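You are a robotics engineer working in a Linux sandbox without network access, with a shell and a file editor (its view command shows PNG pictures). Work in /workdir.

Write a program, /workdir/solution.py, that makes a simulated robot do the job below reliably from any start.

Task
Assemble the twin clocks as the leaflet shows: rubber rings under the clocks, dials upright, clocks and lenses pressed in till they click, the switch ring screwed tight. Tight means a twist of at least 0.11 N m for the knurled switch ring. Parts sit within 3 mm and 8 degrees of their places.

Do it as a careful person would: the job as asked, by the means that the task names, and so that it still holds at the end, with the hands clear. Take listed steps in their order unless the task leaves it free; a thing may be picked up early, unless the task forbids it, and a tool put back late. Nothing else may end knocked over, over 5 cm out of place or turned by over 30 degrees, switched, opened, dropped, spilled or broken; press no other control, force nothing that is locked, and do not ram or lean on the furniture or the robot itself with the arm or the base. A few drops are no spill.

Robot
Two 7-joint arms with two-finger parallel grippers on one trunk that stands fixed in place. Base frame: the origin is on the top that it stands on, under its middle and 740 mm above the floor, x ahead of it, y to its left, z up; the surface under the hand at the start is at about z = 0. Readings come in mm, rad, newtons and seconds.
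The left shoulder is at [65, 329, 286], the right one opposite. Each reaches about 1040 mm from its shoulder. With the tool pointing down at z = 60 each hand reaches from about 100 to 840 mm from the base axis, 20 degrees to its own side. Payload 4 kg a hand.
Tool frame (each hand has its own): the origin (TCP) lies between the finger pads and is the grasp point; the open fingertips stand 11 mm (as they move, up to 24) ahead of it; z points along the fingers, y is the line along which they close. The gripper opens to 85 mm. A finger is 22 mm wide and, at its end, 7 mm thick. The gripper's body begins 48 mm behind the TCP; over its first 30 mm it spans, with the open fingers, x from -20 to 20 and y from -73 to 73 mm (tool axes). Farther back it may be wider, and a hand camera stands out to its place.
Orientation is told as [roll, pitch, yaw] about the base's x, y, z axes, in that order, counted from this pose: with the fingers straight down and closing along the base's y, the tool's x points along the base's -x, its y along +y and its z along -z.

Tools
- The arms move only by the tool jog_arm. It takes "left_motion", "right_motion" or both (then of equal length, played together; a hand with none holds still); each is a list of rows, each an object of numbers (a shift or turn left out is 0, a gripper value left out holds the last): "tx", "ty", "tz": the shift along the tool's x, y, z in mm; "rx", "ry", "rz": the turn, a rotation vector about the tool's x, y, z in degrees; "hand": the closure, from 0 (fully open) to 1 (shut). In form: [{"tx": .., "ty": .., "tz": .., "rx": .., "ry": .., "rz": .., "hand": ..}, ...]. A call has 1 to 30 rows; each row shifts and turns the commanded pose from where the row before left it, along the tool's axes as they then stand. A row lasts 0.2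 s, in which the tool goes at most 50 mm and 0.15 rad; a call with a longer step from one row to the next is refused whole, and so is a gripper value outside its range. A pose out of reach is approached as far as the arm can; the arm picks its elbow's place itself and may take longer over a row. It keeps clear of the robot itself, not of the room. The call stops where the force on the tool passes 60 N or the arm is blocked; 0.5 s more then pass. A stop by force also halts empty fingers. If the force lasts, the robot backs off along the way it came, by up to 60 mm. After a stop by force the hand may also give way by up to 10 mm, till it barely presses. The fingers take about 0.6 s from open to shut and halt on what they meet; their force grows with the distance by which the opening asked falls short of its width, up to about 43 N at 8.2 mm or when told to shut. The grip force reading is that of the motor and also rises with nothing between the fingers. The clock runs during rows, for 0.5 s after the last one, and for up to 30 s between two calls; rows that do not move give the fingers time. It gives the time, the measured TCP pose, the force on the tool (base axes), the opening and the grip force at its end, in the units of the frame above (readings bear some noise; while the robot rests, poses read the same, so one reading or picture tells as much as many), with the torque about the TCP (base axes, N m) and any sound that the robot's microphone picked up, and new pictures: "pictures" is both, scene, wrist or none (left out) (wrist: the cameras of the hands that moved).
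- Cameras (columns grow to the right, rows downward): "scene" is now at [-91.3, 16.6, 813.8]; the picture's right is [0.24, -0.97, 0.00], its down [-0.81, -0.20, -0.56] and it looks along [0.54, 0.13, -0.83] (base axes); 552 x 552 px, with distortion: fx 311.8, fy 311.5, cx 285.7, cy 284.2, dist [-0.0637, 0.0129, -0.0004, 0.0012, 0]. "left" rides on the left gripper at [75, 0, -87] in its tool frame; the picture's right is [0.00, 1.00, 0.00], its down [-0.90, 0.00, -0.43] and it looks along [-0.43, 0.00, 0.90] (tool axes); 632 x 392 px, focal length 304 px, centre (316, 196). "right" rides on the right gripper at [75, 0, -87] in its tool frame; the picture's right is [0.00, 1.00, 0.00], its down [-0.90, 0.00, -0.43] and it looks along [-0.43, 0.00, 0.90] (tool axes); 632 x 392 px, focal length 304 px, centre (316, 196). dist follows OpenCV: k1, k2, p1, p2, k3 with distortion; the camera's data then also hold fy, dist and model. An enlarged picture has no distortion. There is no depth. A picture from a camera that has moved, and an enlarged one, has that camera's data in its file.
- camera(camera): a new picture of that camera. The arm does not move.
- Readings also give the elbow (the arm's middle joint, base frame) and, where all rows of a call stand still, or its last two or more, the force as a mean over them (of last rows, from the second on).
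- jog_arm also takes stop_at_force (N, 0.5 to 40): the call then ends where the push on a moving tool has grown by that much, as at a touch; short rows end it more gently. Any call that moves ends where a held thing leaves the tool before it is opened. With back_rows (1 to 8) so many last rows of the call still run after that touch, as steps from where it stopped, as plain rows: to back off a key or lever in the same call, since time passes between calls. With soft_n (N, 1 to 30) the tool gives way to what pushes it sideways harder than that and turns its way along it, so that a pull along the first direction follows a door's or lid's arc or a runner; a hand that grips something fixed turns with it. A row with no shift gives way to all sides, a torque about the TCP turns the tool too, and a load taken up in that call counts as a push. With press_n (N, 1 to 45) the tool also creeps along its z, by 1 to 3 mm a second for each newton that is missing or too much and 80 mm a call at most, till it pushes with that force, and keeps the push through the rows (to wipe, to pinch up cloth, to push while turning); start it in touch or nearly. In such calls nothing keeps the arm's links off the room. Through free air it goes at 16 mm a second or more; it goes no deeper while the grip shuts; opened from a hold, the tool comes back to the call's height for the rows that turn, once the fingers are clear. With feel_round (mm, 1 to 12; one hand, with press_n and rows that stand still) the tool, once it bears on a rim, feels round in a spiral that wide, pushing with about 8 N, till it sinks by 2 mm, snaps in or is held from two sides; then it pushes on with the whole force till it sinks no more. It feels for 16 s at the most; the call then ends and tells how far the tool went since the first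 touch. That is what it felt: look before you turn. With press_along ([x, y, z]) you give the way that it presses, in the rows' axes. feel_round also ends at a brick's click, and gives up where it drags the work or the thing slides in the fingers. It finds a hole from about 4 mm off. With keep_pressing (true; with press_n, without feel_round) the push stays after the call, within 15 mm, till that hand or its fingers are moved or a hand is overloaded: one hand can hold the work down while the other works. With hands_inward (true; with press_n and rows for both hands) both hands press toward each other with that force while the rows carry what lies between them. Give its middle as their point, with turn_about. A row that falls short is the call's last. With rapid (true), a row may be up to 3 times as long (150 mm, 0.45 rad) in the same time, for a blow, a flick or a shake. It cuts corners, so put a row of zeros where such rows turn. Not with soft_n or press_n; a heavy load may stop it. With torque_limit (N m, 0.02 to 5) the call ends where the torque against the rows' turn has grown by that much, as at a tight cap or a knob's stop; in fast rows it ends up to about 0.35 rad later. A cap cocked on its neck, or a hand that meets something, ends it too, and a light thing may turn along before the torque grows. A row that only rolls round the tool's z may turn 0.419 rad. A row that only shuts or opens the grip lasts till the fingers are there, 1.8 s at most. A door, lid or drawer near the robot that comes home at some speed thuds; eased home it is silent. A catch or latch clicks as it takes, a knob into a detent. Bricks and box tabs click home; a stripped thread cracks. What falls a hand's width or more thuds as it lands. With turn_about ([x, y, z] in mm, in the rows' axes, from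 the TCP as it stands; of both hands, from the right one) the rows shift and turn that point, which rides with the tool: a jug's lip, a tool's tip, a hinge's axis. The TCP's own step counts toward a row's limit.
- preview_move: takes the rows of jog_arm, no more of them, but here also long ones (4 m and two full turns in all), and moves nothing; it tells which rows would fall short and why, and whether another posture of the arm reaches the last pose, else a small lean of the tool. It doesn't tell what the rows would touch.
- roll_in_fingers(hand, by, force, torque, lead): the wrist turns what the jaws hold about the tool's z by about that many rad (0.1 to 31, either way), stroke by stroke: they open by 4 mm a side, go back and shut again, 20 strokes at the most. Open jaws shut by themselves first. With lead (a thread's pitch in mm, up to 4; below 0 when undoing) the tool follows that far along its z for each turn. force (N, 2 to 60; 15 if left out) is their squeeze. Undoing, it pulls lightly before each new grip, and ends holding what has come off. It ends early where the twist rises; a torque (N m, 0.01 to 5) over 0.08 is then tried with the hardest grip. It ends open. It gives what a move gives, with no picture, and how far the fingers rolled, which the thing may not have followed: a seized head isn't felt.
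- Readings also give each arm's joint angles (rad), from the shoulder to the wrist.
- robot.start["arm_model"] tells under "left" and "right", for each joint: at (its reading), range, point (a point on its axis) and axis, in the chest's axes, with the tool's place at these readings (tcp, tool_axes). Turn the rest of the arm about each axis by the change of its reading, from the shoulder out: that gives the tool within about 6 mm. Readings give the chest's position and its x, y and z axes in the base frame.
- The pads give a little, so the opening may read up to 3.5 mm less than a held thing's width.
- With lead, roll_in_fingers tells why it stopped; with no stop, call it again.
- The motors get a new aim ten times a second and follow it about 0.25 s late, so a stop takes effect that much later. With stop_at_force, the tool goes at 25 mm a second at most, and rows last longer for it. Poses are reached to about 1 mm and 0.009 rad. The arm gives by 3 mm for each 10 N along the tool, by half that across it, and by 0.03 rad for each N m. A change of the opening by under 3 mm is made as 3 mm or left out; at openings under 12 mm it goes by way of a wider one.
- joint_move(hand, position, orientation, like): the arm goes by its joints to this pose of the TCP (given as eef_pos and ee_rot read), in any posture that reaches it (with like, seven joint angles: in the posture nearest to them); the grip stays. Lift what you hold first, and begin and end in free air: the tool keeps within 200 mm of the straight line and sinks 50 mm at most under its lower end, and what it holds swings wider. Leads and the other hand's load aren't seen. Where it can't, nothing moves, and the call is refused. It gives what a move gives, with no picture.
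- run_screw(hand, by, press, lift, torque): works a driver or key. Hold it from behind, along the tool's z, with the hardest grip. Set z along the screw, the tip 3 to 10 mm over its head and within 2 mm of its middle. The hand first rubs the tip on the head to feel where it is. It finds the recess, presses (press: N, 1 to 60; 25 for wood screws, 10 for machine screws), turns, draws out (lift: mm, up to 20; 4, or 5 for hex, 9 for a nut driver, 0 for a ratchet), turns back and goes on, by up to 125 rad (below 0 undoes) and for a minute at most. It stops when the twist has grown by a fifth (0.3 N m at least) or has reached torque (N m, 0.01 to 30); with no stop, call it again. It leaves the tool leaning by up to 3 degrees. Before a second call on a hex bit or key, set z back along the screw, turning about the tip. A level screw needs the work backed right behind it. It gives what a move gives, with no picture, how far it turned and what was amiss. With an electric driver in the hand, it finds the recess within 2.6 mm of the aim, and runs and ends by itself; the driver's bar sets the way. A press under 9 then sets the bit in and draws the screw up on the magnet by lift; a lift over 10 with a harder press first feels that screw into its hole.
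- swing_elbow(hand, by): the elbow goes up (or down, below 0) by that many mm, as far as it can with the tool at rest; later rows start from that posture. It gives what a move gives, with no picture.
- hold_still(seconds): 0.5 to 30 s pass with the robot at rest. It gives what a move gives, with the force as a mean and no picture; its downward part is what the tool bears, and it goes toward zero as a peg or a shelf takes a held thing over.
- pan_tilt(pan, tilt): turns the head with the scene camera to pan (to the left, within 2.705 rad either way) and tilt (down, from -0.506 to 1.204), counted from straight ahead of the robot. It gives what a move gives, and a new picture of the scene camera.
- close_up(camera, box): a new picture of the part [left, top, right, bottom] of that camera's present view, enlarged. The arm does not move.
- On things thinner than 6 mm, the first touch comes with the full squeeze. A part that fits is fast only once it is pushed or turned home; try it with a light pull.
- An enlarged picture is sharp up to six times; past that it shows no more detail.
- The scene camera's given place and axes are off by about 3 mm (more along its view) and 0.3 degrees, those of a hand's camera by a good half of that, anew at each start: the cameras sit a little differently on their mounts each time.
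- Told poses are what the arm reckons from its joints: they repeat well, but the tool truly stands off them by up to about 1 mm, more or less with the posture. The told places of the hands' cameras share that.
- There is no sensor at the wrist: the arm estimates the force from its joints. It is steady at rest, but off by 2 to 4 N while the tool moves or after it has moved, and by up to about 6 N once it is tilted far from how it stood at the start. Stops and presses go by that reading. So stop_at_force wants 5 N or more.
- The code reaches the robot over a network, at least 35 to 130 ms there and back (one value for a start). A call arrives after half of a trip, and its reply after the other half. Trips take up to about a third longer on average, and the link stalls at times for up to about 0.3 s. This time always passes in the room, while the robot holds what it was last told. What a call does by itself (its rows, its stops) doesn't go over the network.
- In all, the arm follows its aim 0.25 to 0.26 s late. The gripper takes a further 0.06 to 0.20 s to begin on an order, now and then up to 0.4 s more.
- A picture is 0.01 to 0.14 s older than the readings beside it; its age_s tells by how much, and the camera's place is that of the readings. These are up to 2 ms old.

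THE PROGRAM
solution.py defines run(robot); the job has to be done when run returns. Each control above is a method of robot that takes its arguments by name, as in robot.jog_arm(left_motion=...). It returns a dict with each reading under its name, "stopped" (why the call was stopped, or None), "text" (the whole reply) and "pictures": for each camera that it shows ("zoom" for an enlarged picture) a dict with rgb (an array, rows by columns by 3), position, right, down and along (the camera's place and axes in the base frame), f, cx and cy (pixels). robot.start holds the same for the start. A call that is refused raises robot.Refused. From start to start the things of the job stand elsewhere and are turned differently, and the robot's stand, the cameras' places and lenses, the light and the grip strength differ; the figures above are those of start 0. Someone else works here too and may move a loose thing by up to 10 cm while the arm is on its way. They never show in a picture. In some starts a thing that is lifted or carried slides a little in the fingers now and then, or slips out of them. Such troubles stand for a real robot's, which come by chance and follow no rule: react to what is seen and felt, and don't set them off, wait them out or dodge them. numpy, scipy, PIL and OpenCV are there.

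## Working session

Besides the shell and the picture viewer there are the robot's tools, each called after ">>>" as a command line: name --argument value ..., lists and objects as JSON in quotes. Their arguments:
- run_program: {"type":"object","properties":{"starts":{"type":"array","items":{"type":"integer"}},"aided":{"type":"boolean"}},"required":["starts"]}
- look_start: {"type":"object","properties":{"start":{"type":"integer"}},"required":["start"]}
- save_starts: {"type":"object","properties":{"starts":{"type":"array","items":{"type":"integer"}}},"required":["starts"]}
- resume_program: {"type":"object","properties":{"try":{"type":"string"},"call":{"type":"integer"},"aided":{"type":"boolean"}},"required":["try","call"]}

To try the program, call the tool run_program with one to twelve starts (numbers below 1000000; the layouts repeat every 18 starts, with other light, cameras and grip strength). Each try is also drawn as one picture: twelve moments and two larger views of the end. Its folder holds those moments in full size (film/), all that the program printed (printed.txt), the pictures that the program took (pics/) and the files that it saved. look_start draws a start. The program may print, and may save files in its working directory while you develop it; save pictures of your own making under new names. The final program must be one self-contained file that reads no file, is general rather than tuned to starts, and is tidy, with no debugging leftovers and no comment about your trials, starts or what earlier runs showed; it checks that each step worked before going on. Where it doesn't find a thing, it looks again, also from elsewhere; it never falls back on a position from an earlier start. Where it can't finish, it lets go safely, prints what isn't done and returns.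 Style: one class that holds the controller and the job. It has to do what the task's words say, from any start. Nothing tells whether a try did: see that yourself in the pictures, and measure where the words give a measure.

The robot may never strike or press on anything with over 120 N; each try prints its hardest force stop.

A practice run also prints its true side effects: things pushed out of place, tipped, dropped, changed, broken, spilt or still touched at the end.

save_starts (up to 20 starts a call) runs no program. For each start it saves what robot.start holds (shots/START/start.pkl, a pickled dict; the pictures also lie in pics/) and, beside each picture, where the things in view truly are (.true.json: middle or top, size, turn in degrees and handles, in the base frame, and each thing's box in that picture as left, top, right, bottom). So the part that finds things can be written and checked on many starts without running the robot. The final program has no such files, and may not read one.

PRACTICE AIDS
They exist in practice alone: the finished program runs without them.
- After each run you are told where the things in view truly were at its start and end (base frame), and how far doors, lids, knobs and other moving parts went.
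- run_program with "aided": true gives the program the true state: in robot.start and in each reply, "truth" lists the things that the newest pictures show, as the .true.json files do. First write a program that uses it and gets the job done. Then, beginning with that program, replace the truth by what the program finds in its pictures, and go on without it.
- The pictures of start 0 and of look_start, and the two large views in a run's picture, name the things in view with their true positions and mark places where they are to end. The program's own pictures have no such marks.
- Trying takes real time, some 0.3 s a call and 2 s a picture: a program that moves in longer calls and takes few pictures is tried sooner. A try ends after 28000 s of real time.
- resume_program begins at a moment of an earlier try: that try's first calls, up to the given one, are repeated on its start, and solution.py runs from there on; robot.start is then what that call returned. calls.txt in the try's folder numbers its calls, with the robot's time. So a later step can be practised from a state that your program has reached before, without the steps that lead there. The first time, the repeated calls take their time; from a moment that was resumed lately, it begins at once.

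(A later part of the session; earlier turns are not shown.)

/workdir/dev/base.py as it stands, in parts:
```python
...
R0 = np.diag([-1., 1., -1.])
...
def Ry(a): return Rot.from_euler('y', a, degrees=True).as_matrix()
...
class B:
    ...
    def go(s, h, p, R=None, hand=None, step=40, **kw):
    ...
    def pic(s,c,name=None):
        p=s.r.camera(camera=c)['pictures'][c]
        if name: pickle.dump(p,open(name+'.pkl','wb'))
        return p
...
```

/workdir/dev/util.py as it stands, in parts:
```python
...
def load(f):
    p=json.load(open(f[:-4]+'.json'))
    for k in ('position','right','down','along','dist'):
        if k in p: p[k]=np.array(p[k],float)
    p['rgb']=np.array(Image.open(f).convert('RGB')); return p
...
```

```bash
cd /workdir && cat src/10_motion.py src/20_camera.py dev/collect.py
```

```text
    # ------------------------------------------------------------------ arms

    def pose(self, hand):
        rotation = Rotation.from_euler("xyz", self.state[hand + "_ee_rot"]).as_matrix()
        return np.array(self.state[hand + "_eef_pos"], float), rotation @ TOOL_DOWN

    def width(self, hand):
        return self.state[hand + "_width"]

    def jog(self, hand, rows, **options):
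        self.state = self.robot.jog_arm(**{hand + "_motion": rows}, **options)
        return self.state

    def open_to(self, hand, width):
        self.jog(hand, [{"hand": float(np.clip(1 - width / FULL_OPENING, 0, 1))}])

    @staticmethod
    def line(start, end, step=45.0, long_way=False):
        """Poses from start (left out) to end, straight, in steps that one row may take."""
        (p0, r0), (p1, r1) = start, end
        lean = Rotation.from_matrix(swing(UP, r0.T @ r1[:, 2]))
        rest = lean.as_matrix().T @ r0.T @ r1
        spin = np.arctan2(rest[1, 0], rest[0, 0])
        if long_way:
            spin -= np.copysign(2 * np.pi, spin)
        angle = np.hypot(lean.magnitude(), spin)
        count = max(1, int(np.ceil(max(np.linalg.norm(p1 - p0) / step, angle / 0.14))))
        return [(p0 + (p1 - p0) * t, r0 @ turn(lean.as_rotvec(), t) @ turn(UP, spin * t))
                for t in np.arange(1, count + 1) / count]

    def rows(self, hand, path):
        rows = []
        for (p0, r0), (p1, r1) in zip([self.pose(hand)] + path, path):
            step = np.r_[r0.T @ (p1 - p0), Rotation.from_matrix(r0.T @ r1).as_rotvec() / DEG]
            rows.append(dict(zip(("tx", "ty", "tz", "rx", "ry", "rz"), map(float, step))))
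        return rows

    def shortfall(self, hand, path):
        """What the robot objects to in a path; empty if all of it is in reach."""
        keep = np.unique(np.linspace(0, len(path) - 1, min(len(path), 30)).round().astype(int))
        try:
            reply = self.robot.preview_move(**{hand + "_motion": self.rows(hand, [path[i] for i in keep])})
        except self.robot.Refused as refusal:
            return str(refusal)
        return reply["text"] if "fall short" in reply["text"] else ""

    def follow(self, hand, path, **options):
        """Runs along a path; tells whether the robot stopped on the way."""
        rows = self.rows(hand, path)
        for first in range(0, len(rows), 30):
            if self.jog(hand, rows[first:first + 30], **options)["stopped"]:
                return True
        return False

    def move(self, hand, position, rotation=None, step=45.0, **options):
        start = self.pose(hand)
        end = (np.asarray(position, float), start[1] if rotation is None else rotation)
        return self.follow(hand, self.line(start, end, step), **options)

    def forward(self, hand, joints):
        """Tool pose, joint axes and points on them for some joint angles."""
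        model = self.robot.start["arm_model"][hand]
        rotation, shift = np.eye(3), np.array(self.robot.start["chest position"], float)
        axes, points = [], []
        for axis, point, angle in zip(np.array(model["axis"]), np.array(model["point"]), joints - model["at"]):
            axes.append(rotation @ axis)
            points.append(rotation @ point + shift)
            rotation = rotation @ cv2.Rodrigues(unit(axis) * angle)[0]
            shift = points[-1] - rotation @ point
        tool = rotation @ np.array(model["tool_axes"]).T
        return rotation @ model["tcp"] + shift, tool, np.array(axes), np.array(points)

    def postures(self, hand, position, rotation):
        """Joint angles that reach a pose, those with a high elbow and far from their ends first."""
        low, high = np.array(self.robot.start["arm_model"][hand]["range"]).T
        found = []
        for shoulder, bend, wrist in itertools.product((0.0, 0.8, 1.8), (0.8, -0.8), (-1.5, 1.5)):
            joints = np.array([shoulder, 0.3, 0.0, 1.9, 0.0, bend, wrist])
            for count in range(60):
                tcp, tool, axes, points = self.forward(hand, joints)
                error = np.r_[(position - tcp) / 300, cv2.Rodrigues(rotation @ tool.T)[0].ravel()]
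                jacobian = np.vstack([np.cross(axes, tcp - points).T / 300, axes.T])
                inverse = jacobian.T @ np.linalg.inv(jacobian @ jacobian.T + 2e-3 * np.eye(6))
                wish = -((2 * joints - low - high) / (high - low)) ** 5
                wish[:3] += np.cross(axes[:3], points[3] - points[:3])[:, 2] / 1200
                change = inverse @ error + (np.eye(7) - inverse @ jacobian) @ wish * (count < 50) * 0.4
                joints = np.clip(joints + change * min(1, 0.4 / (np.abs(change).max() + 1e-9)), low, high)
            room = np.minimum(joints - low, high - joints)[[0, 1, 2, 4, 5, 6]].min()
            if np.linalg.norm(error) < 0.015 and points[3][2] > 280:
                found.append((min(room, 0.9) + points[3][2] / 600, joints))
        return [joints for _, joints in sorted(found, key=lambda entry: -entry[0])]

    @staticmethod
    def reach_margin(hand, position, rotation):
        """A quick guess, in mm, of how well the arm's links can take up a pose."""
        wrist = position - WRIST_TO_TCP * rotation[:, 2] - SHOULDER[hand]
        distance = np.linalg.norm(wrist)
        margin = min(distance - 250, 722 - distance)
        if margin < 0:
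            return margin
        along = (UPPER_ARM ** 2 - FOREARM ** 2 + distance ** 2) / (2 * distance)
        side = unit(np.cross(wrist, UP + 1e-6))
        swivel = np.linspace(-1.1, 1.1, 7)[:, None]
        outward = np.cos(swivel) * np.cross(side, wrist / distance) + np.sin(swivel) * side
        elbows = wrist / distance * along + outward * np.sqrt(UPPER_ARM ** 2 - along ** 2)
        bend = np.arccos(np.clip((wrist - elbows) @ rotation[:, 2] / FOREARM, -1, 1)).min()
        return min(margin, (1.95 - bend) * 200)

    @staticmethod
    def finger_points(width):
        """Points on the outside of both pads, in the tool's frame."""
        across = np.linspace(-PAD_HALF_WIDTH, PAD_HALF_WIDTH, 5)
        outward = [side * (width / 2 + depth) for side in (1, -1) for depth in (0, PAD_THICKNESS)]
        return np.array(list(itertools.product(across, outward, tip_reach(width) - np.array([0, 8, 18, 30]))))

    @staticmethod
    def hand_points(width):
        """Points on the outside of the knuckles, the hand, its camera and the wrist."""
        tip = tip_reach(width)
        knuckles = [(x * half, y * (width / 2 + out), z)
                    for half, out, z in ((14, 12, tip - 38), (14, 22, tip - 55), (20, 31, -48), (20, 31, -78))
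                    for x in (-1, 0, 1) for y in (-1, -0.5, 0, 0.5, 1)]
        wrist = [(radius * np.cos(a), radius * np.sin(a), -back)
                 for radius, back in ((38, 80), (40, 110), (47, 145), (47, 190), (50, 250), (55, 320))
                 for a in np.arange(12) * np.pi / 6]
        camera = list(itertools.product((55, 90), (-22, 0, 22), (-75, -110)))
        camera += list(itertools.product((78,), (-46, 0, 46), (-145, -175)))
        return np.array(knuckles + wrist + camera, float)

    def height_at(self, points, heights=None):
        cells = ((points[..., :2] - MAP_ORIGIN) / MAP_CELL).round().astype(int)
        cells = np.clip(cells, 0, np.array(MAP_SHAPE) - 1)
        return (self.heights if heights is None else heights)[cells[..., 0], cells[..., 1]]

    def widened(self, by):
        size = 2 * int(round(by / MAP_CELL)) + 1
        return cv2.dilate(self.heights, cv2.getStructuringElement(cv2.MORPH_ELLIPSE, (size, size)))

    def clearance(self, path, points, heights):
        """The least height of some tool points over a map, along a path."""
        world = np.concatenate([points @ rotation.T + position for position, rotation in path])
        return float((world[:, 2] - self.height_at(world, heights)).min())

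    def routes(self, hand, goal):
        """Ways through free air to a pose, the plainest first."""
        start = self.pose(hand)
        width = self.width(hand)
        points = np.vstack([self.finger_points(width), self.hand_points(width), self.load[hand]])
        heights = self.widened(10)
        step = 30.0 if len(self.load[hand]) else 45.0
        needed = min(12, *(self.clearance([end], points, heights) - 1 for end in (start, goal)))
        middle = (start[0] + goal[0]) / 2
        for detour, long_way in itertools.product((False, True), (False, True)):
            for level in (None, 150, 180, 215, 260, 310, 360):
                corners = [(np.r_[p[:2], max(p[2], level or 0)], r) for p, r in (start, goal)]
                across = self.line(*corners, step, long_way)
                if detour:
                    bulge = np.array([max(350 - middle[0], 60), 0, 50])
                    across = self.line(*corners, step * 0.6, long_way)
                    across = [(p + bulge * np.sin(np.pi * (i + 1) / len(across)), r)
                              for i, (p, r) in enumerate(across)]
                if self.clearance(across, points, heights) >= needed:
                    rise = self.line(start, corners[0], step) if corners[0][0][2] > start[0][2] else []
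                    sink = self.line(corners[1], goal, step) if corners[1][0][2] > goal[0][2] else []
                    yield rise + across + sink
                    break

    def change_posture(self, hand, goal):
        """High over the bench, goes by the joints into a posture that suits the goal."""
        for joints in self.postures(hand, *goal)[:2]:
            position, rotation = self.pose(hand)
            self.move(hand, np.r_[position[:2], max(position[2], 200)])
            self.move(hand, [np.clip(position[0], 300, 380), position[1], 340])
            if self.pose(hand)[0][2] < 300:
                return
            stage = np.array([np.clip(goal[0][0], 280, 380), goal[0][1], 340])
            angles = Rotation.from_matrix(turn(UP, 1e-4) @ turn([1, 0, 0], 1e-4) @ goal[1] @ TOOL_DOWN).as_euler("xyz")
            try:
                self.state = self.robot.joint_move(hand=hand, position=stage.tolist(),
                                                   orientation=angles.tolist(), like=joints.tolist())
                return
            except self.robot.Refused:
                continue

    def travel(self, hand, position, rotation, then=(), insist=True):
        """Goes through free air to a pose from which the poses in `then` are in reach too."""
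        goal = (np.asarray(position, float), rotation)
        onward = [pose for a, b in zip([goal, *then], then) for pose in self.line(a, b)]
        for changed in (False, True):
            objections = []
            for path in self.routes(hand, goal):
                objections.append(self.shortfall(hand, path + onward))
                if not objections[-1]:
                    if self.follow(hand, path):
                        raise Setback(f"the {hand} arm was stopped on its way: {self.state['stopped']}")
                    return True
                if "no clear posture" in objections[-1]:
                    return False
            if changed or not insist or not objections:
                return False
            self.change_posture(hand, goal)

    def park(self, hand):
        position, rotation = self.pose(hand)
        if np.linalg.norm(position - PARKING[hand]) > 30:
            if not self.travel(hand, PARKING[hand], turn(UP, SIDE[hand] * 70 * DEG) @ TOOL_DOWN):
                self.move(hand, np.r_[position[:2], max(position[2], 260)])

    def use(self, hand):
        """Clears the bench for one hand."""
        self.park("left" if hand == "right" else "right")

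    # --------------------------------------------------------------- cameras

    def view(self, camera, picture):
        """A picture with its camera's place, corrected by what is known of the mount."""
        image = np.ascontiguousarray(picture["rgb"])
        focal, centre = float(picture["f"]), np.array([picture["cx"], picture["cy"]]) - 0.5
        if picture.get("dist") is not None:
            lens = np.array([[focal, 0, centre[0]], [0, picture.get("fy", focal), centre[1]], [0, 0, 1]])
            ideal = np.array([[focal, 0, centre[0]], [0, focal, centre[1]], [0, 0, 1]])
            image = cv2.undistort(image, lens, np.array(picture["dist"], float), None, ideal)
        axes = np.column_stack([picture["right"], picture["down"], picture["along"]])
        view = Record(camera=camera, image=image, focal=focal, centre=centre,
                      told=(np.array(picture["position"], float), axes), tool=None)
        if camera in HANDS:
            view.tool, view.width = self.pose(camera), self.width(camera)
        return self.remount(view, self.mount[camera])

    @staticmethod
    def remount(view, mount):
        position, axes = view.told
        view.position, view.axes = position + axes @ mount[:3], axes @ cv2.Rodrigues(mount[3:])[0]
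        return view

    @staticmethod
    def project(view, points):
        local = (points - view.position) @ view.axes
        return local[..., :2] / np.maximum(local[..., 2:], 1e-3) * view.focal + view.centre

    @staticmethod
    def rays(view, pixels):
        flat = (np.asarray(pixels, float) - view.centre) / view.focal
        return unit(np.concatenate([flat, np.ones_like(flat[..., :1])], -1) @ view.axes.T)

    def on_level(self, view, pixels, z):
        rays = self.rays(view, pixels)
        return view.position + rays * (z - view.position[2]) / np.minimum(rays[..., 2:], -1e-3)

    def picture(self, camera):
        self.state = self.robot.camera(camera=camera)
        return self.view(camera, self.state["pictures"][camera])

    def enlarged(self, camera, box):
        reply = self.robot.close_up(camera=camera, box=[int(round(edge)) for edge in box])
        return self.view(camera, reply["pictures"]["zoom"])

    @staticmethod
    def hand_pixel(pose, point):
        """Where a point shows in the picture of a hand at this pose, and how far off it is."""
        position, rotation = pose
        local = (rotation @ CAMERA_AXES).T @ (point - position - rotation @ CAMERA_AT)
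        return local[:2] / max(local[2], 1e-3) * CAMERA_FOCAL + CAMERA_SIZE / 2, local[2]

    def close_up(self, hand, point, radius):
        pixel, depth = self.hand_pixel(self.pose(hand), point)
        half = CAMERA_SIZE / 2 * np.clip(radius / max(depth, 1) * CAMERA_FOCAL / (CAMERA_SIZE[1] / 2), 0.2, 1)
        pixel = np.clip(pixel, half, CAMERA_SIZE - half)
        return self.enlarged(hand, np.r_[pixel - half, pixel + half])

    def in_sight(self, eye, point, radius):
        """Whether nothing on the map stands between an eye and a point."""
        length = np.linalg.norm(eye - point)
        samples = point + np.linspace(radius + 3, length, 40)[:, None] * (eye - point) / length
        return bool((samples[:, 2] > self.height_at(samples)).all())

    def viewpoints(self, hand, point, radius, distance, unlike=()):
        """Tool poses that show a point clear of the fingers, from new directions, the nearest first."""
        here, turned = self.pose(hand)
        yaw = np.arctan2(-turned[1, 0], -turned[0, 0])
        points = np.vstack([self.finger_points(self.width(hand)), self.hand_points(self.width(hand))])
        heights = self.widened(14)
        options = []
        for bearing, slant, far in itertools.product(np.arange(12) * 30 * DEG, (18 * DEG, 33 * DEG), (1, 1.35)):
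            outward = heading(bearing) * np.sin(slant) + UP * np.cos(slant)
            eye = point + outward * distance * far
            spread = min([angle_between(outward, other.position - point) for other in unlike], default=1.0)
            if spread < 28 * DEG or not self.in_sight(eye, point, radius):
                continue
            for spin, pitch in itertools.product(np.arange(-3, 5) * 45 * DEG, (0, 22 * DEG)):
                rotation = turn(UP, yaw + spin) @ turn([0, 1, 0], pitch) @ TOOL_DOWN
                position = eye - rotation @ CAMERA_AT
                (u, v), depth = self.hand_pixel((position, rotation), point)
                size = radius / max(depth, 1) * CAMERA_FOCAL
                if abs(u - CAMERA_SIZE[0] / 2) + size < 270 and size + 5 < v < 232 - size:
                    cost = (np.linalg.norm(position - here) / 150 + abs(spin) + 2 * pitch + 5 * (far - 1)
                            - 4 * min(spread, 50 * DEG))
                    options.append((cost, position, rotation))
        for _, position, rotation in sorted(options, key=lambda option: option[0]):
            if (self.reach_margin(hand, position, rotation) > 15
                    and self.clearance([(position, rotation)], points, heights) > 15):
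                yield position, rotation

    def look_at(self, hand, point, radius, distance, unlike=()):
        """An enlarged picture of a point from a new direction, or None."""
        for count, pose in enumerate(itertools.islice(self.viewpoints(hand, point, radius, distance, unlike), 14)):
            if self.travel(hand, *pose, insist=count % 5 == 4):
                return self.close_up(hand, point, radius)
        return None

    def paint(self, c, r, z):
        m=np.zeros(MAP_SHAPE,np.float32); q=((np.array(c[:2])-MAP_ORIGIN)/MAP_CELL).round().astype(int)
        cv2.circle(m,(int(q[1]),int(q[0])),int(r/MAP_CELL),float(z),-1); self.heights=np.maximum(self.heights,m)
    def collect(self):
        import pickle
        T=list(self.robot.start['truth']); D={}
        def keep(name,v):
            if v is None: print('no view',name); return None
            D.setdefault(name,[]).append(v); return v
        self.heights[:]=18
        for h in HANDS: self.paint(SHOULDER[h],50,390)
        self.paint([-20,0],60,800)
        self.heights[int((520+200)/2):]=265
        for h in HANDS: self.park(h)
        self.state=self.robot.pan_tilt(pan=0.15,tilt=1.1)
        v=keep('scene',self.view('scene',self.state['pictures']['scene']))
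        T=self.state['truth']
        H=np.array([t for t in T if 'housing' in t['name']][0]['centre'])
        for dy in (200,-150):
            c=self.project(v,np.array([H[0]-30,H[1]+dy,0]))
            keep('scene',self.enlarged('scene',np.r_[c-95,c+95]))
        self.paint(H,120,100)
        allT={}
        def note():
            for t in self.state.get('truth',[]): allT[(t['name'],round(t['centre'][0]/40) if 'rubber' in t['name'] else 0,round(t['centre'][1]/40) if 'rubber' in t['name'] else 0)]=t
        note()
        for h in HANDS:
            self.use(h); s=SIDE[h]
            R=turn(UP,0)@turn([0,1,0],25*DEG)@TOOL_DOWN
            for eye in ([440,H[1]+s*170,470],[290,H[1]+s*130,470]):
                if self.travel(h,np.array(eye)-R@CAMERA_AT,R): keep('survey',self.picture(h)); note()
                else: print('survey pose failed',h,eye)
            for yaw,pitch,d in ((0,25,250),(90,0,210),(180,10,240)):
                R=turn(UP,s*yaw*DEG)@turn([0,1,0],pitch*DEG)@TOOL_DOWN
                eye=np.array([H[0],H[1],85])-(R@CAMERA_AXES)@np.array([0,-0.2,1])*d
                if self.travel(h,eye-R@CAMERA_AT,R): keep('housing_'+h,self.enlarged(h,(95,0,537,274)))
                else: print('housing pose failed',h,yaw)
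        things=[t for t in allT.values() if any(k in t['name'] for k in ('lens','ring','speed','rev'))]
        print(len(things),'things')
        hand=lambda t:'left' if t['centre'][1]>H[1] and np.hypot(t['centre'][0]-62,t['centre'][1]-330)>270 else 'right'
        for t in sorted(things,key=lambda t:(hand(t)=='left',t['centre'][1])):
            h=hand(t); self.use(h); c=np.array(t['centre'])+np.random.uniform(-5,5,3)
            rad=25 if 'lens' in t['name'] else 32 if 'knurl' in t['name'] else 50
            vs=[]
            for k in range(2+(t['tilt']>0)*(1+('rev' in t['name'])*2)):
                v=self.look_at(h,c,rad,200,vs)
                if v is not None: vs.append(v)
                else: print('no view',t['name'],k)
            D.setdefault('parts',[]).append((t,vs))
        D['truth']=list(allT.values())
        pickle.dump(D,open('data.pkl','wb'))

def run(robot):
    ClockAssembler(robot).collect()
```

```bash
cd /workdir && cat runs/010_start6/printed.txt | tail -20; ls runs/010_start6/film runs/010_start6/pics
```

```text
Traceback (most recent call last):
  File "solution.py", line 448, in run
    ClockAssembler(robot).collect()
    ~~~~~~~~~~~~~~~~~~~~~~~~~~~~~^^
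  File "solution.py", line 425, in collect
    if self.travel(h,np.array(eye)-R@CAMERA_AT,R): keep('survey',self.picture(h)); note()
       ~~~~~~~~~~~^^^^^^^^^^^^^^^^^^^^^^^^^^^^^^^
  File "solution.py", line 279, in travel
    raise Setback(f"the {hand} arm was stopped on its way: {self.state['stopped']}")
<run_path>.Setback: the left arm was stopped on its way: stopped in row 3 (left hand): the arm was blocked (hand on something outside); the commanded pose is now the measured one
runs/010_start6/film:
00_0s.png
01_0s.png
02_7s.png
03_7s.png
04_7s.png
05_7s.png
06_8s.png
07_8s.png
08_8s.png
09_8s.png
10_9s.png
11_9s.png

runs/010_start6/pics:
000_left.json
000_left.png
000_right.json
000_right.png
000_scene.json
000_scene.png
006_scene.json
006_scene.png
007_zoom.json
007_zoom.png
008_zoom.json
008_zoom.png
```

View /workdir/runs/010_start6/film.png

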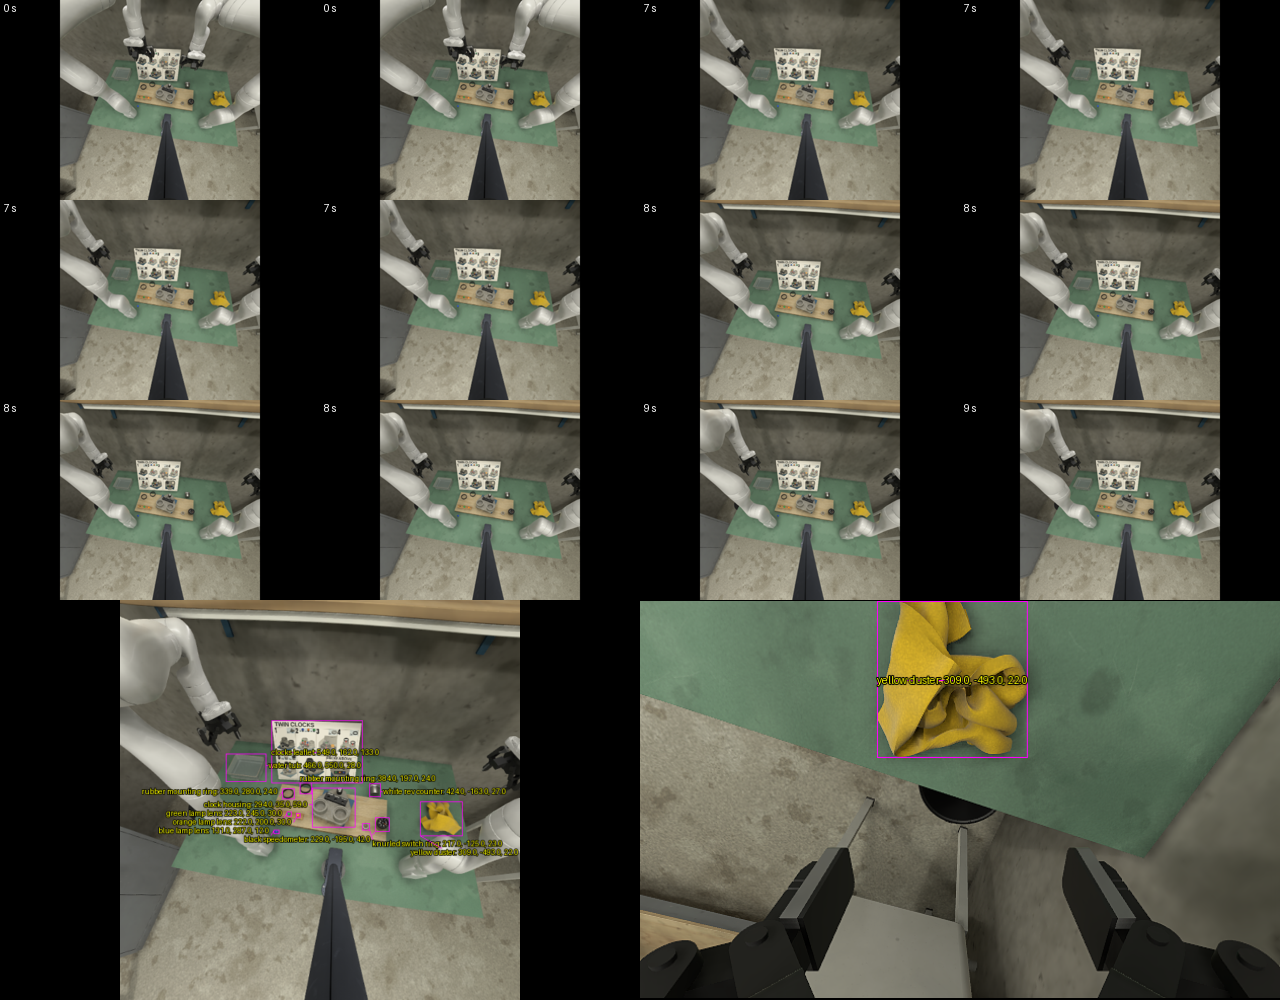

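View /workdir/runs/010_start6/film/11_9s.png

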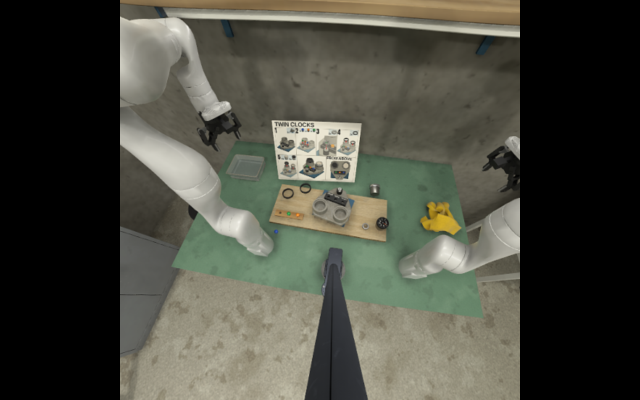

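```bash
cd /workdir && cat runs/010_start6/pics/006_scene.json runs/010_start6/pics/000_scene.json; cat dev/base.py; cat dev/util.py; cat shots/6/pics/000_scene.true.json | head -c 1500
```

```text
{"position": [-97.6, 9.4, 806.0], "right": [0.1483, -0.9889, 0.0], "down": [-0.8813, -0.1321, -0.4537], "along": [0.4487, 0.0673, -0.8912], "f": 243.5, "cx": 285.7, "cy": 284.2, "fy": 243.3, "dist": [-0.0637, 0.0129, -0.0004, 0.0012, 0], "model": "radial", "age_s": 0.048}{"position": [-104.7, 8.0, 800.0], "right": [0.1427, -0.9898, 0.0], "down": [-0.9225, -0.133, -0.3624], "along": [0.3586, 0.0517, -0.932], "f": 243.5, "cx": 285.7, "cy": 284.2, "fy": 243.3, "dist": [-0.0637, 0.0129, -0.0004, 0.0012, 0], "model": "radial", "age_s": 0.051}import numpy as np, cv2, pickle
from scipy.spatial.transform import Rotation as Rot
R0 = np.diag([-1., 1., -1.])
def Rz(a): return Rot.from_euler('z', a, degrees=True).as_matrix()
def Ry(a): return Rot.from_euler('y', a, degrees=True).as_matrix()
def Rx(a): return Rot.from_euler('x', a, degrees=True).as_matrix()
class B:
    def __init__(s, robot):
        s.r = robot; s.last = robot.start; s.n=0
    def pose(s, h):
        return np.array(s.last[h+'_eef_pos']), Rot.from_euler('xyz', s.last[h+'_ee_rot']).as_matrix() @ R0
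    def rows(s, p0, Ra, p, R, step=40, ang=0.13):
        rv = Rot.from_matrix(Ra.T @ R).as_rotvec()
        n = max(1, int(np.ceil(max(np.linalg.norm(p-p0)/step, np.linalg.norm(rv)/ang))))
        out=[]; C=Ra.copy()
        for i in range(n):
            d = C.T @ ((p-p0)/n); w=np.degrees(rv/n)
            out.append(dict(tx=d[0],ty=d[1],tz=d[2],rx=w[0],ry=w[1],rz=w[2]))
            C = C @ Rot.from_rotvec(rv/n).as_matrix()
        return [{k:float(v) for k,v in r.items()} for r in out]
    def go(s, h, p, R=None, hand=None, step=40, **kw):
        p0,Ra = s.pose(h); p=np.array(p,float)
        if R is None: R=Ra
        rows = s.rows(p0,Ra,p,R,step)
        if hand is not None: rows[0]['hand']=hand
        while rows:
            s.last = s.r.jog_arm(**{h+'_motion':rows[:30]}, **kw); rows=rows[30:]
            if s.last['stopped']: print('stopped', s.last['stopped']); break
        q,Rq=s.pose(h)
        print(h,'go',np.round(p,1),'->',q,'err deg',np.round(np.degrees(Rot.from_matrix(Rq@R.T).as_rotvec()),2),'F',s.last[h+'_contact_force'],'w',s.last[h+'_width'],'q',s.last[h+'_joint angles'])
        return s.last
    def grip(s,h,c):
        s.last=s.r.jog_arm(**{h+'_motion':[{'hand':c}]}); print('grip',c,s.last[h+'_width'],s.last[h+'_finger_force']); return s.last
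    def pic(s,c,name=None):
        p=s.r.camera(camera=c)['pictures'][c]
        if name: pickle.dump(p,open(name+'.pkl','wb'))
        return p
    def zoom(s,c,box,name=None):
        r=s.r.close_up(camera=c,box=[int(b) for b in box]); p=r['pictures']['zoom']
        if name: pickle.dump(p,open(name+'.pkl','wb'))
        return p
def proj(p,X):
    d=np.asarray(X,float)-p['position']
    return np.stack([p['cx']+p['f']*(d@p['right'])/(d@p['along']), p['cy']+p['f']*(d@p['down'])/(d@p['along'])],-1)
CAMP=np.array([75.,0,-87]); 
_a=np.radians(25.46)
CAMR=np.array([[0,1,0],[-np.cos(_a),0,-np.sin(_a)],[-np.sin(_a),0,np.cos(_a)]]).T
def view(target,dist,yaw,pitch):
    """tool pose with camera axis on target; pitch>0 tilts the camera axis toward vertical (25.5 = straight down)"""
    R=Rz(yaw)@Ry(pitch)@R0
    c=np.array(target,float)-dist*(R@CAMR[:,2])
    return c-R@CAMP,R
def zoom_at(b,h,X,rad,name=None):
    p,R=b.pose(h); C=R@CAMR; c=p+R@CAMP
    d=C.T@(np.array(X,float)-c); u=316+304*d[0]/d[2]; v=196+304*d[1]/d[2]; r=304*rad/d[2]
    r=max(r,33)
    return b.zoom(h,(max(0,u-r*1.6),max(0,v-r),min(632,u+r*1.6),min(392,v+r)),name)
def jm(b,h,p,R,like=None):
    kw={} if like is None else {'like':like}
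    try:
        b.last=b.r.joint_move(hand=h,position=[float(x) for x in p],orientation=[float(x) for x in Rot.from_matrix(R@R0.T).as_euler('xyz')],**kw)
        print('jm',h,np.round(p,1),b.last[h+'_eef_pos'],b.last[h+'_joint angles'],b.last[h+'_elbow'],b.last['stopped'],b.last['clock'])
        return True
    except b.r.Refused as e:
        print('refused',e); return False
def tip(w): return float(np.interp(w,[0,17,34,51,68,85.3],[24.1,24.4,23.2,20.8,16.7,10.9]))
def clo(w): return float(np.clip(1-w/85.3,0,1))
def extra(r):
    skip=('clock','left_','right_','chest','head','left j','right j','truth')
    return ' | '.join(l for l in r['text'].split('\n') if not l.startswith(skip))
def rep(b,h,tag):
    r=b.last; print(tag,'t',r['clock'],r[h+'_eef_pos'],r[h+'_ee_rot'],'F',r[h+'_contact_force'],'M',r[h+'_moment'],'w',r[h+'_width'],r[h+'_finger_force'],'::',extra(r))
def truth(b,name):
    r=b.r.camera(camera='scene')
    T=[t for t in r['truth'] if name in t['name']]
    print('TRUTH',[(t['name'],t['centre'],t['yaw'],t['tilt']) for t in T]); return T
def fine(b,h,p,R):
    b.go(h,p,R)
    for i in range(2):
        q,Rq=b.pose(h)
        if np.linalg.norm(q-p)<0.35: break
        b.go(h,p,R)
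import numpy as np, json, cv2, glob
from PIL import Image
def load(f):
    p=json.load(open(f[:-4]+'.json'))
    for k in ('position','right','down','along','dist'):
        if k in p: p[k]=np.array(p[k],float)
    p['rgb']=np.array(Image.open(f).convert('RGB')); return p
def ray(p,u,v):
    d=p['along']+p['right']*(u-p['cx'])/p['f']+p['down']*(v-p['cy'])/p['f']; return d/np.linalg.norm(d)
def back(p,u,v,z):
    d=ray(p,u,v); return p['position']+d*(z-p['position'][2])/d[2]
def tri(obs):
    A=np.zeros((3,3));b=np.zeros(3)
    for p,u,v in obs:
        d=ray(p,u,v);M=np.eye(3)-np.outer(d,d);A+=M;b+=M@p['position']
    return np.linalg.solve(A,b)
def proj(p,X):
    d=np.asarray(X,float)-p['position']
    return np.stack([p['cx']+p['f']*(d@p['right'])/(d@p['along']), p['cy']+p['f']*(d@p['down'])/(d@p['along'])],-1)
{"time_s": 0.0, "things": [{"name": "clock housing", "centre": [294.0, 35.0, 59.0], "size": [183.0, 180.0, 82.0], "yaw": 75.0, "tilt": 0, "foot_top_z": [18.0, 100.0], "box": [264, 230, 323, 286]}, {"name": "rubber mounting ring", "centre": [339.0, 280.0, 24.0], "size": [59.0, 59.0, 11.0], "yaw": 149.0, "tilt": 0, "foot_top_z": [18.0, 29.0], "box": [222, 232, 238, 248]}, {"name": "rubber mounting ring", "centre": [384.0, 197.0, 24.0], "size": [59.0, 59.0, 11.0], "yaw": 177.0, "tilt": 0, "foot_top_z": [18.0, 29.0], "box": [247, 225, 263, 240]}, {"name": "green lamp lens", "centre": [223.0, 245.0, 30.0], "size": [18.0, 18.0, 24.0], "yaw": -92.0, "tilt": 0, "foot_top_z": [18.0, 42.0], "box": [229, 265, 235, 271]}, {"name": "orange lamp lens", "centre": [222.0, 200.0, 30.0], "size": [18.0, 18.0, 24.0], "yaw": -92.0, "tilt": 0, "foot_top_z": [18.0, 42.0], "box": [242, 268, 247, 273]}, {"name": "blue lamp lens", "centre": [131.0, 287.0, 12.0], "size": [18.0, 18.0, 24.0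], "yaw": -123.0, "tilt": 0, "foot_top_z": [0.0, 24.0], "box": [212, 291, 218, 296]}, {"name": "black speedometer", "centre": [229.0, -195.0, 42.0], "size": [56.0, 56.0, 48.0], "yaw": 13.0, "tilt": 0, "foot_top_z": [18.0, 66.0], "box": [351, 272, 370, 291]}, {"name": "white rev counter", "centre": [424.0, -163.0, 27.0], "size": [56.0, 56.0, 48.0], "yaw": 92.0, "tilt": 83, "foot_top_z": [-8.0, 61.0], "box": [344, 225, 359, 243]}, {"name": "knurled switch ring", "centre": [217.0, -125.0, 23.0], "size": [32.0, 32.0, 10.0]
```

```bash
cd /workdir && cat dev/base.py > solution.py && cat >> solution.py <<'EOF'
def run(robot):
    b=B(robot)
    print([(t['name'],t['centre']) for t in robot.start['truth'] if 'leaf' in t['name'] or 'hous' in t['name']])
    print(b.last['left_eef_pos'],b.last['left_elbow'],b.last['right_eef_pos'],b.last['right_elbow'])
    robot.pan_tilt(pan=0,tilt=0.45)
    R=Ry(-70)@R0
    b.go('right',(330,-250,250),R0)
    b.go('right',(430,-330,250),Ry(-60)@R0); b.pic('right')
    b.go('right',(430,-330,250),Ry(-100)@R0); b.pic('right')
    b.go('right',(430,-330,250),Ry(-130)@R0); b.pic('right')
    robot.pan_tilt(pan=0,tilt=0.45)
EOF
```

```text
(no output)
```

>>> run_program --starts '[6,1]' --aided true

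```text
start 6: the program ran to its end; ended at 8 s after 9 calls; force stops 0; side effects: none; picture: runs/011_start6/film.png
truly, at the start (base frame, mm): clock housing middle [294.0, 35.0, 59.0], turned 75.0 degrees; rubber mounting ring middle [339.0, 280.0, 24.0], turned 149.0 degrees; rubber mounting ring middle [384.0, 197.0, 24.0], turned 177.0 degrees; green lamp lens middle [223.0, 245.0, 30.0], turned -92.0 degrees; orange lamp lens middle [222.0, 200.0, 30.0], turned -92.0 degrees; blue lamp lens middle [131.0, 287.0, 12.0], turned -123.0 degrees; black speedometer middle [229.0, -195.0, 42.0], turned 13.0 degrees; white rev counter middle [424.0, -163.0, 27.0], turned 92.0 degrees; knurled switch ring middle [217.0, -125.0, 23.0], turned -92.0 degrees; clock parts board middle [277.0, 53.0, 13.0], turned -92.0 degrees; clocks leaflet middle [549.0, 162.0, 133.0], turned -85.0 degrees
truly, at the end (base frame, mm): clock housing middle [294.0, 35.0, 59.0], turned 75.0 degrees; rubber mounting ring middle [339.0, 280.0, 24.0], turned 149.0 degrees; rubber mounting ring middle [384.0, 197.0, 24.0], turned 177.0 degrees; green lamp lens middle [223.0, 245.0, 30.0], turned -92.0 degrees; orange lamp lens middle [222.0, 200.0, 30.0], turned -92.0 degrees; blue lamp lens middle [131.0, 287.0, 12.0], turned -123.0 degrees; black speedometer middle [229.0, -195.0, 42.0], turned 13.0 degrees; white rev counter middle [424.0, -163.0, 27.0], turned 92.0 degrees; knurled switch ring middle [217.0, -125.0, 23.0], turned -92.0 degrees; yellow duster middle [309.0, -493.0, 22.0], its own corners [[368.0, -470.0, 5.0], [415.0, -534.0, 17.0], [259.0, -435.0, 43.0], [304.0, -403.0, 1.0]], 20% lying open; clocks leaflet middle [549.0, 162.0, 133.0],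 turned -85.0 degrees; clock parts board middle [277.0, 53.0, 13.0], turned -92.0 degrees
[('clock housing', [294.0, 35.0, 59.0]), ('clocks leaflet', [549.0, 162.0, 133.0])]
[319.5, 198.5, 393.3] [42.1, 347.0, 706.1] [362.2, -102.3, 324.4] [137.7, -312.0, 699.3]
right go [ 330. -250.  250.] -> [ 329.  -249.8  249.9] err deg [0.11 0.   0.  ] F [-0.5, 0.1, -1.1] w 85.1 q [0.016, 0.014, -0.271, 2.044, 0.003, 1.082, 2.854]
right go [ 430. -330.  250.] -> [ 398.3 -304.2  249.8] err deg [-0.05 19.32 -0.2 ] F [1.4, -2.0, 0.5] w 85.1 q [-0.087, -0.225, -0.206, 2.527, 0.305, 0.134, 2.723]
right go [ 430. -330.  250.] -> [ 398.5 -304.3  250.1] err deg [ 2.000e-02  5.921e+01 -2.200e-01] F [1.3, -2.1, 0.5] w 85.1 q [-0.091, -0.225, -0.208, 2.527, 0.305, 0.134, 2.723]
right go [ 430. -330.  250.] -> [ 398.5 -304.3  250. ] err deg [ 8.000e-02  8.921e+01 -2.200e-01] F [1.4, -2.1, 0.5] w 85.1 q [-0.091, -0.225, -0.208, 2.527, 0.305, 0.134, 2.723]

start 1: the program ran to its end; ended at 9 s after 9 calls; force stops 0; side effects: none; picture: runs/011_start1/film.png
truly, at the start (base frame, mm): clock housing middle [319.0, 50.0, 59.0], turned -90.0 degrees; rubber mounting ring middle [317.0, 300.0, 24.0], turned -7.0 degrees; rubber mounting ring middle [405.0, 210.0, 24.0], turned 53.0 degrees; green lamp lens middle [261.0, 240.0, 30.0], turned -90.0 degrees; orange lamp lens middle [330.0, 212.0, 30.0], turned 90.0 degrees; blue lamp lens middle [175.0, 286.0, 12.0], turned -112.0 degrees; black speedometer middle [371.0, -194.0, 42.0], turned 28.0 degrees; white rev counter middle [366.0, -95.0, 42.0], turned -115.0 degrees; knurled switch ring middle [266.0, -130.0, 23.0], turned -90.0 degrees; clock parts board middle [321.0, 50.0, 13.0], turned -90.0 degrees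; clocks leaflet middle [592.0, 95.0, 133.0], turned -91.0 degrees
truly, at the end (base frame, mm): clock housing middle [319.0, 50.0, 59.0], turned -90.0 degrees; rubber mounting ring middle [317.0, 300.0, 24.0], turned -7.0 degrees; rubber mounting ring middle [405.0, 210.0, 24.0], turned 53.0 degrees; green lamp lens middle [261.0, 240.0, 30.0], turned -90.0 degrees; orange lamp lens middle [330.0, 212.0, 30.0], turned 90.0 degrees; blue lamp lens middle [175.0, 286.0, 12.0], turned -112.0 degrees; black speedometer middle [371.0, -194.0, 42.0], turned 28.0 degrees; white rev counter middle [366.0, -95.0, 42.0], turned -115.0 degrees; knurled switch ring middle [266.0, -130.0, 23.0], turned -90.0 degrees; yellow duster middle [359.0, -493.0, 22.0], its own corners [[418.0, -470.0, 5.0], [465.0, -534.0, 17.0], [309.0, -435.0, 43.0], [354.0, -403.0, 1.0]], 20% lying open; clock parts board middle [321.0, 50.0, 13.0], turned -90.0 degrees; clocks leaflet middle [592.0, 95.0, 133.0], turned -91.0 degrees
[('clock housing', [319.0, 50.0, 59.0]), ('clocks leaflet', [592.0, 95.0, 133.0])]
[336.4, 168.7, 382.0] [68.0, 331.9, 707.0] [350.9, -135.5, 359.1] [105.0, -328.0, 703.9]
right go [ 330. -250.  250.] -> [ 330.1 -250.6  250.1] err deg [ 0.17 -0.   -0.11] F [0.6, 1.8, 0.7] w 85.2 q [-0.037, 0.017, -0.318, 2.04, 0.003, 1.084, 2.859]
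right go [ 430. -330.  250.] -> [ 400.1 -304.8  250.7] err deg [-0.45 18.57 -0.21] F [-0.2, 0.5, 1.0] w 85.2 q [-0.251, -0.23, -0.337, 2.531, -0.003, 0.11, 3.042]
right go [ 430. -330.  250.] -> [ 401.3 -304.6  252. ] err deg [-0.34 58.46 -0.3 ] F [-0.8, -0.6, 0.7] w 85.2 q [-0.25, -0.23, -0.333, 2.525, -0.002, 0.115, 3.042]
right go [ 430. -330.  250.] -> [ 402.1 -304.9  252.8] err deg [-0.27 88.12 -0.47] F [0.1, 0.6, -0.1] w 85.2 q [-0.253, -0.232, -0.337, 2.529, 0.0, 0.103, 3.039]
```

```bash
cd /workdir && ls runs/011_start6/pics && python3 dev/mont.py v/a.png 2 runs/011_start6/pics/001_scene.png runs/011_start1/pics/001_scene.png runs/011_start6/pics/004_right.png runs/011_start1/pics/004_right.png; cat runs/011_start6/pics/001_scene.json runs/011_start1/pics/001_scene.json; cat dev/mont.py
```

```text
000_left.json
000_left.png
000_right.json
000_right.png
000_scene.json
000_scene.png
001_scene.json
001_scene.png
004_right.json
004_right.png
006_right.json
006_right.png
009_right.json
009_right.png
010_scene.json
010_scene.png
{"position": [-68.1, 0.2, 858.0], "right": [0.0013, -1.0, 0.0], "down": [-0.4368, -0.0006, -0.8995], "along": [0.8995, 0.0012, -0.4368], "f": 243.5, "cx": 285.7, "cy": 284.2, "fy": 243.3, "dist": [-0.0637, 0.0129, -0.0004, 0.0012, 0], "model": "radial", "age_s": 0.024}{"position": [-68.1, 0.1, 858.2], "right": [0.0012, -1.0, 0.0], "down": [-0.4352, -0.0005, -0.9003], "along": [0.9003, 0.0011, -0.4352], "f": 262.4, "cx": 285.7, "cy": 284.2, "fy": 262.2, "dist": [-0.0637, 0.0129, -0.0004, 0.0012, 0], "model": "radial", "age_s": 0.03}import sys
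from PIL import Image
out,cols=sys.argv[1],int(sys.argv[2]); ims=[Image.open(f).convert('RGB') for f in sys.argv[3:]]
w=max(i.width for i in ims);h=max(i.height for i in ims)
W=Image.new('RGB',(w*cols,h*((len(ims)+cols-1)//cols)))
for k,i in enumerate(ims): W.paste(i,(w*(k%cols),h*(k//cols)))
W.save(out)
```

View /workdir/v/a.png

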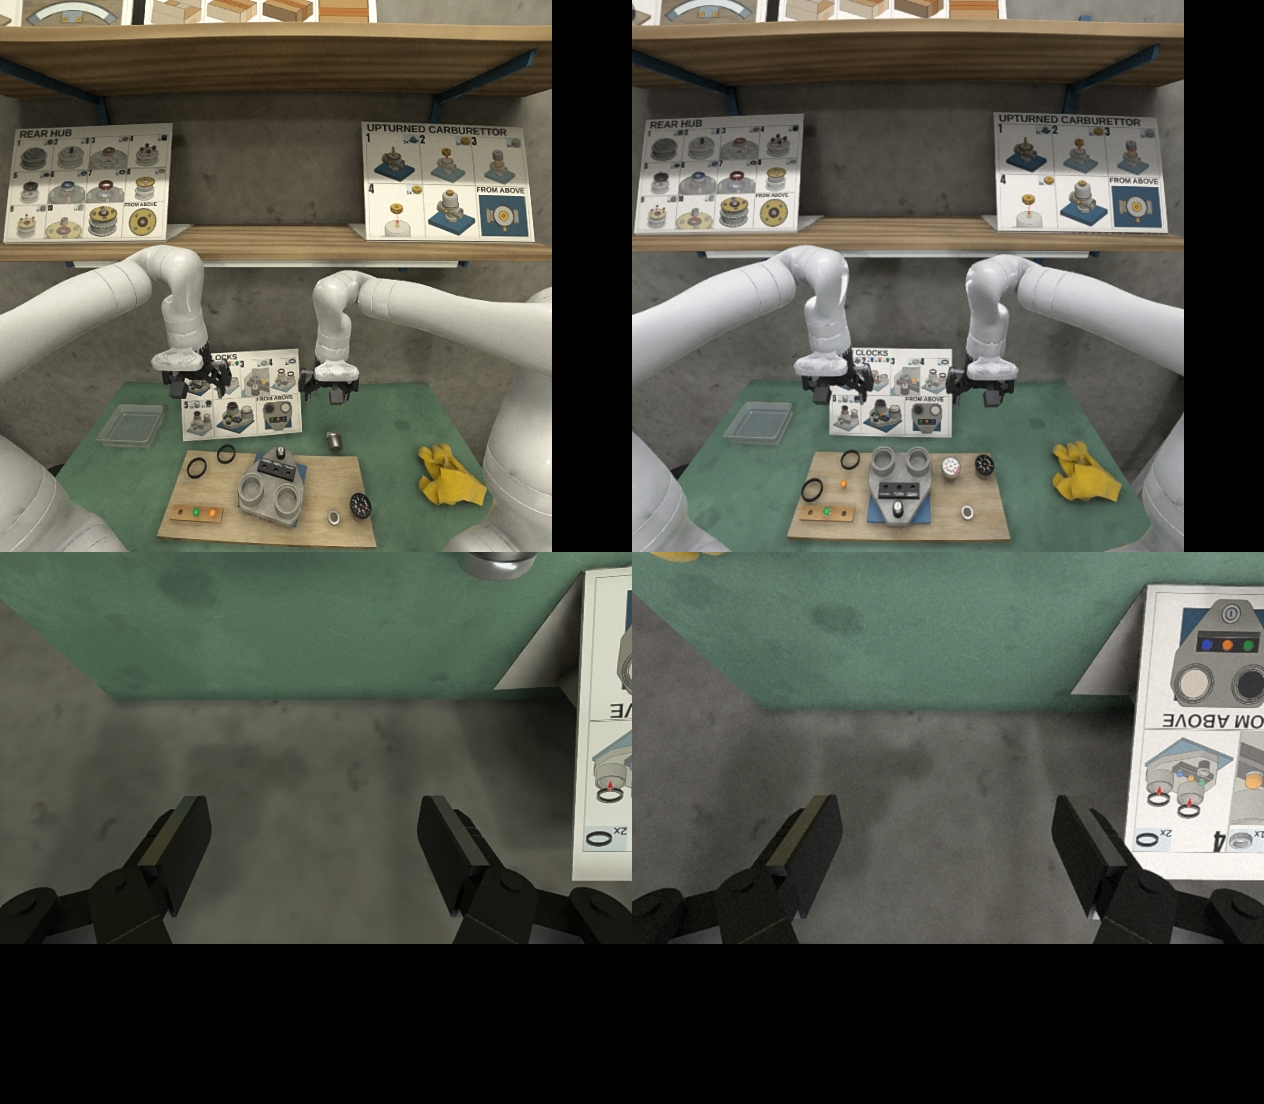

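```bash
cd /workdir && cat > dev/t.py <<'EOF'
import sys; sys.path.insert(0,'dev')
from util import *
def und(p,u,v):
    K=np.array([[p['f'],0,p['cx']],[0,p['fy'],p['cy']],[0,0,1]])
    x=cv2.undistortPoints(np.array([[[u,v]]],float),K,p['dist'])[0,0]
    d=p['along']+p['right']*x[0]+p['down']*x[1]; return d
for s,rows in ((6,(382,226,247,261,268)),(1,(381,219,237,251,258))):
    p=load(f'runs/011_start{s}/pics/001_scene.png'); c=p['position']
    d=und(p,340,rows[0]); W=c+d*(-c[2]/d[2]); print('table far edge',W)
    d=und(p,270,rows[1]); S=c+d*(W[0]+10-c[0])/d[0]; print('shelf back',S)
    d=und(p,270,rows[2]); F=c+d*(S[2]-c[2])/d[2]; print('shelf front top',F)
    for r in rows[3:]:
        d=und(p,270,r); print(c+d*(F[0]-c[0])/d[0], c+d*(F[0]+100-c[0])/d[0])
EOF
python3 dev/t.py; python3 - <<'EOF'
from PIL import Image
im=Image.open('/workdir/runs/011_start6/pics/010_scene.png').crop((0,180,552,330)).resize((1104,300),Image.LANCZOS)
im2=Image.open('/workdir/runs/010_start6/pics/006_scene.png').crop((0,0,552,150)).resize((1104,300),Image.LANCZOS)
W=Image.new('RGB',(1104,600));W.paste(im,(0,0));W.paste(im2,(0,300));W.save('/workdir/v/a.png')
EOF
```

```text
table far edge [ 703.00020305 -239.84166532    0.        ]
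shelf back [713.00020305  51.64439255 686.25559327]
shelf front top [486.88714516  38.05811203 686.25559327]
[486.88714516  39.00890967 651.03595164] [586.88714516  46.00166797 613.74426837]
[486.88714516  39.51071823 632.73895736] [586.88714516  46.59389458 592.150442  ]
table far edge [ 753.06058123 -231.44015064    0.        ]
shelf back [763.06058123  50.66950373 684.83718551]
shelf front top [553.94518596  38.9978977  684.83718551]
[553.94518596  39.87894928 649.16141987] [653.94518596  46.27381418 615.55637239]
[553.94518596  40.34194436 630.69853064] [653.94518596  46.81124036 594.12538861]
```

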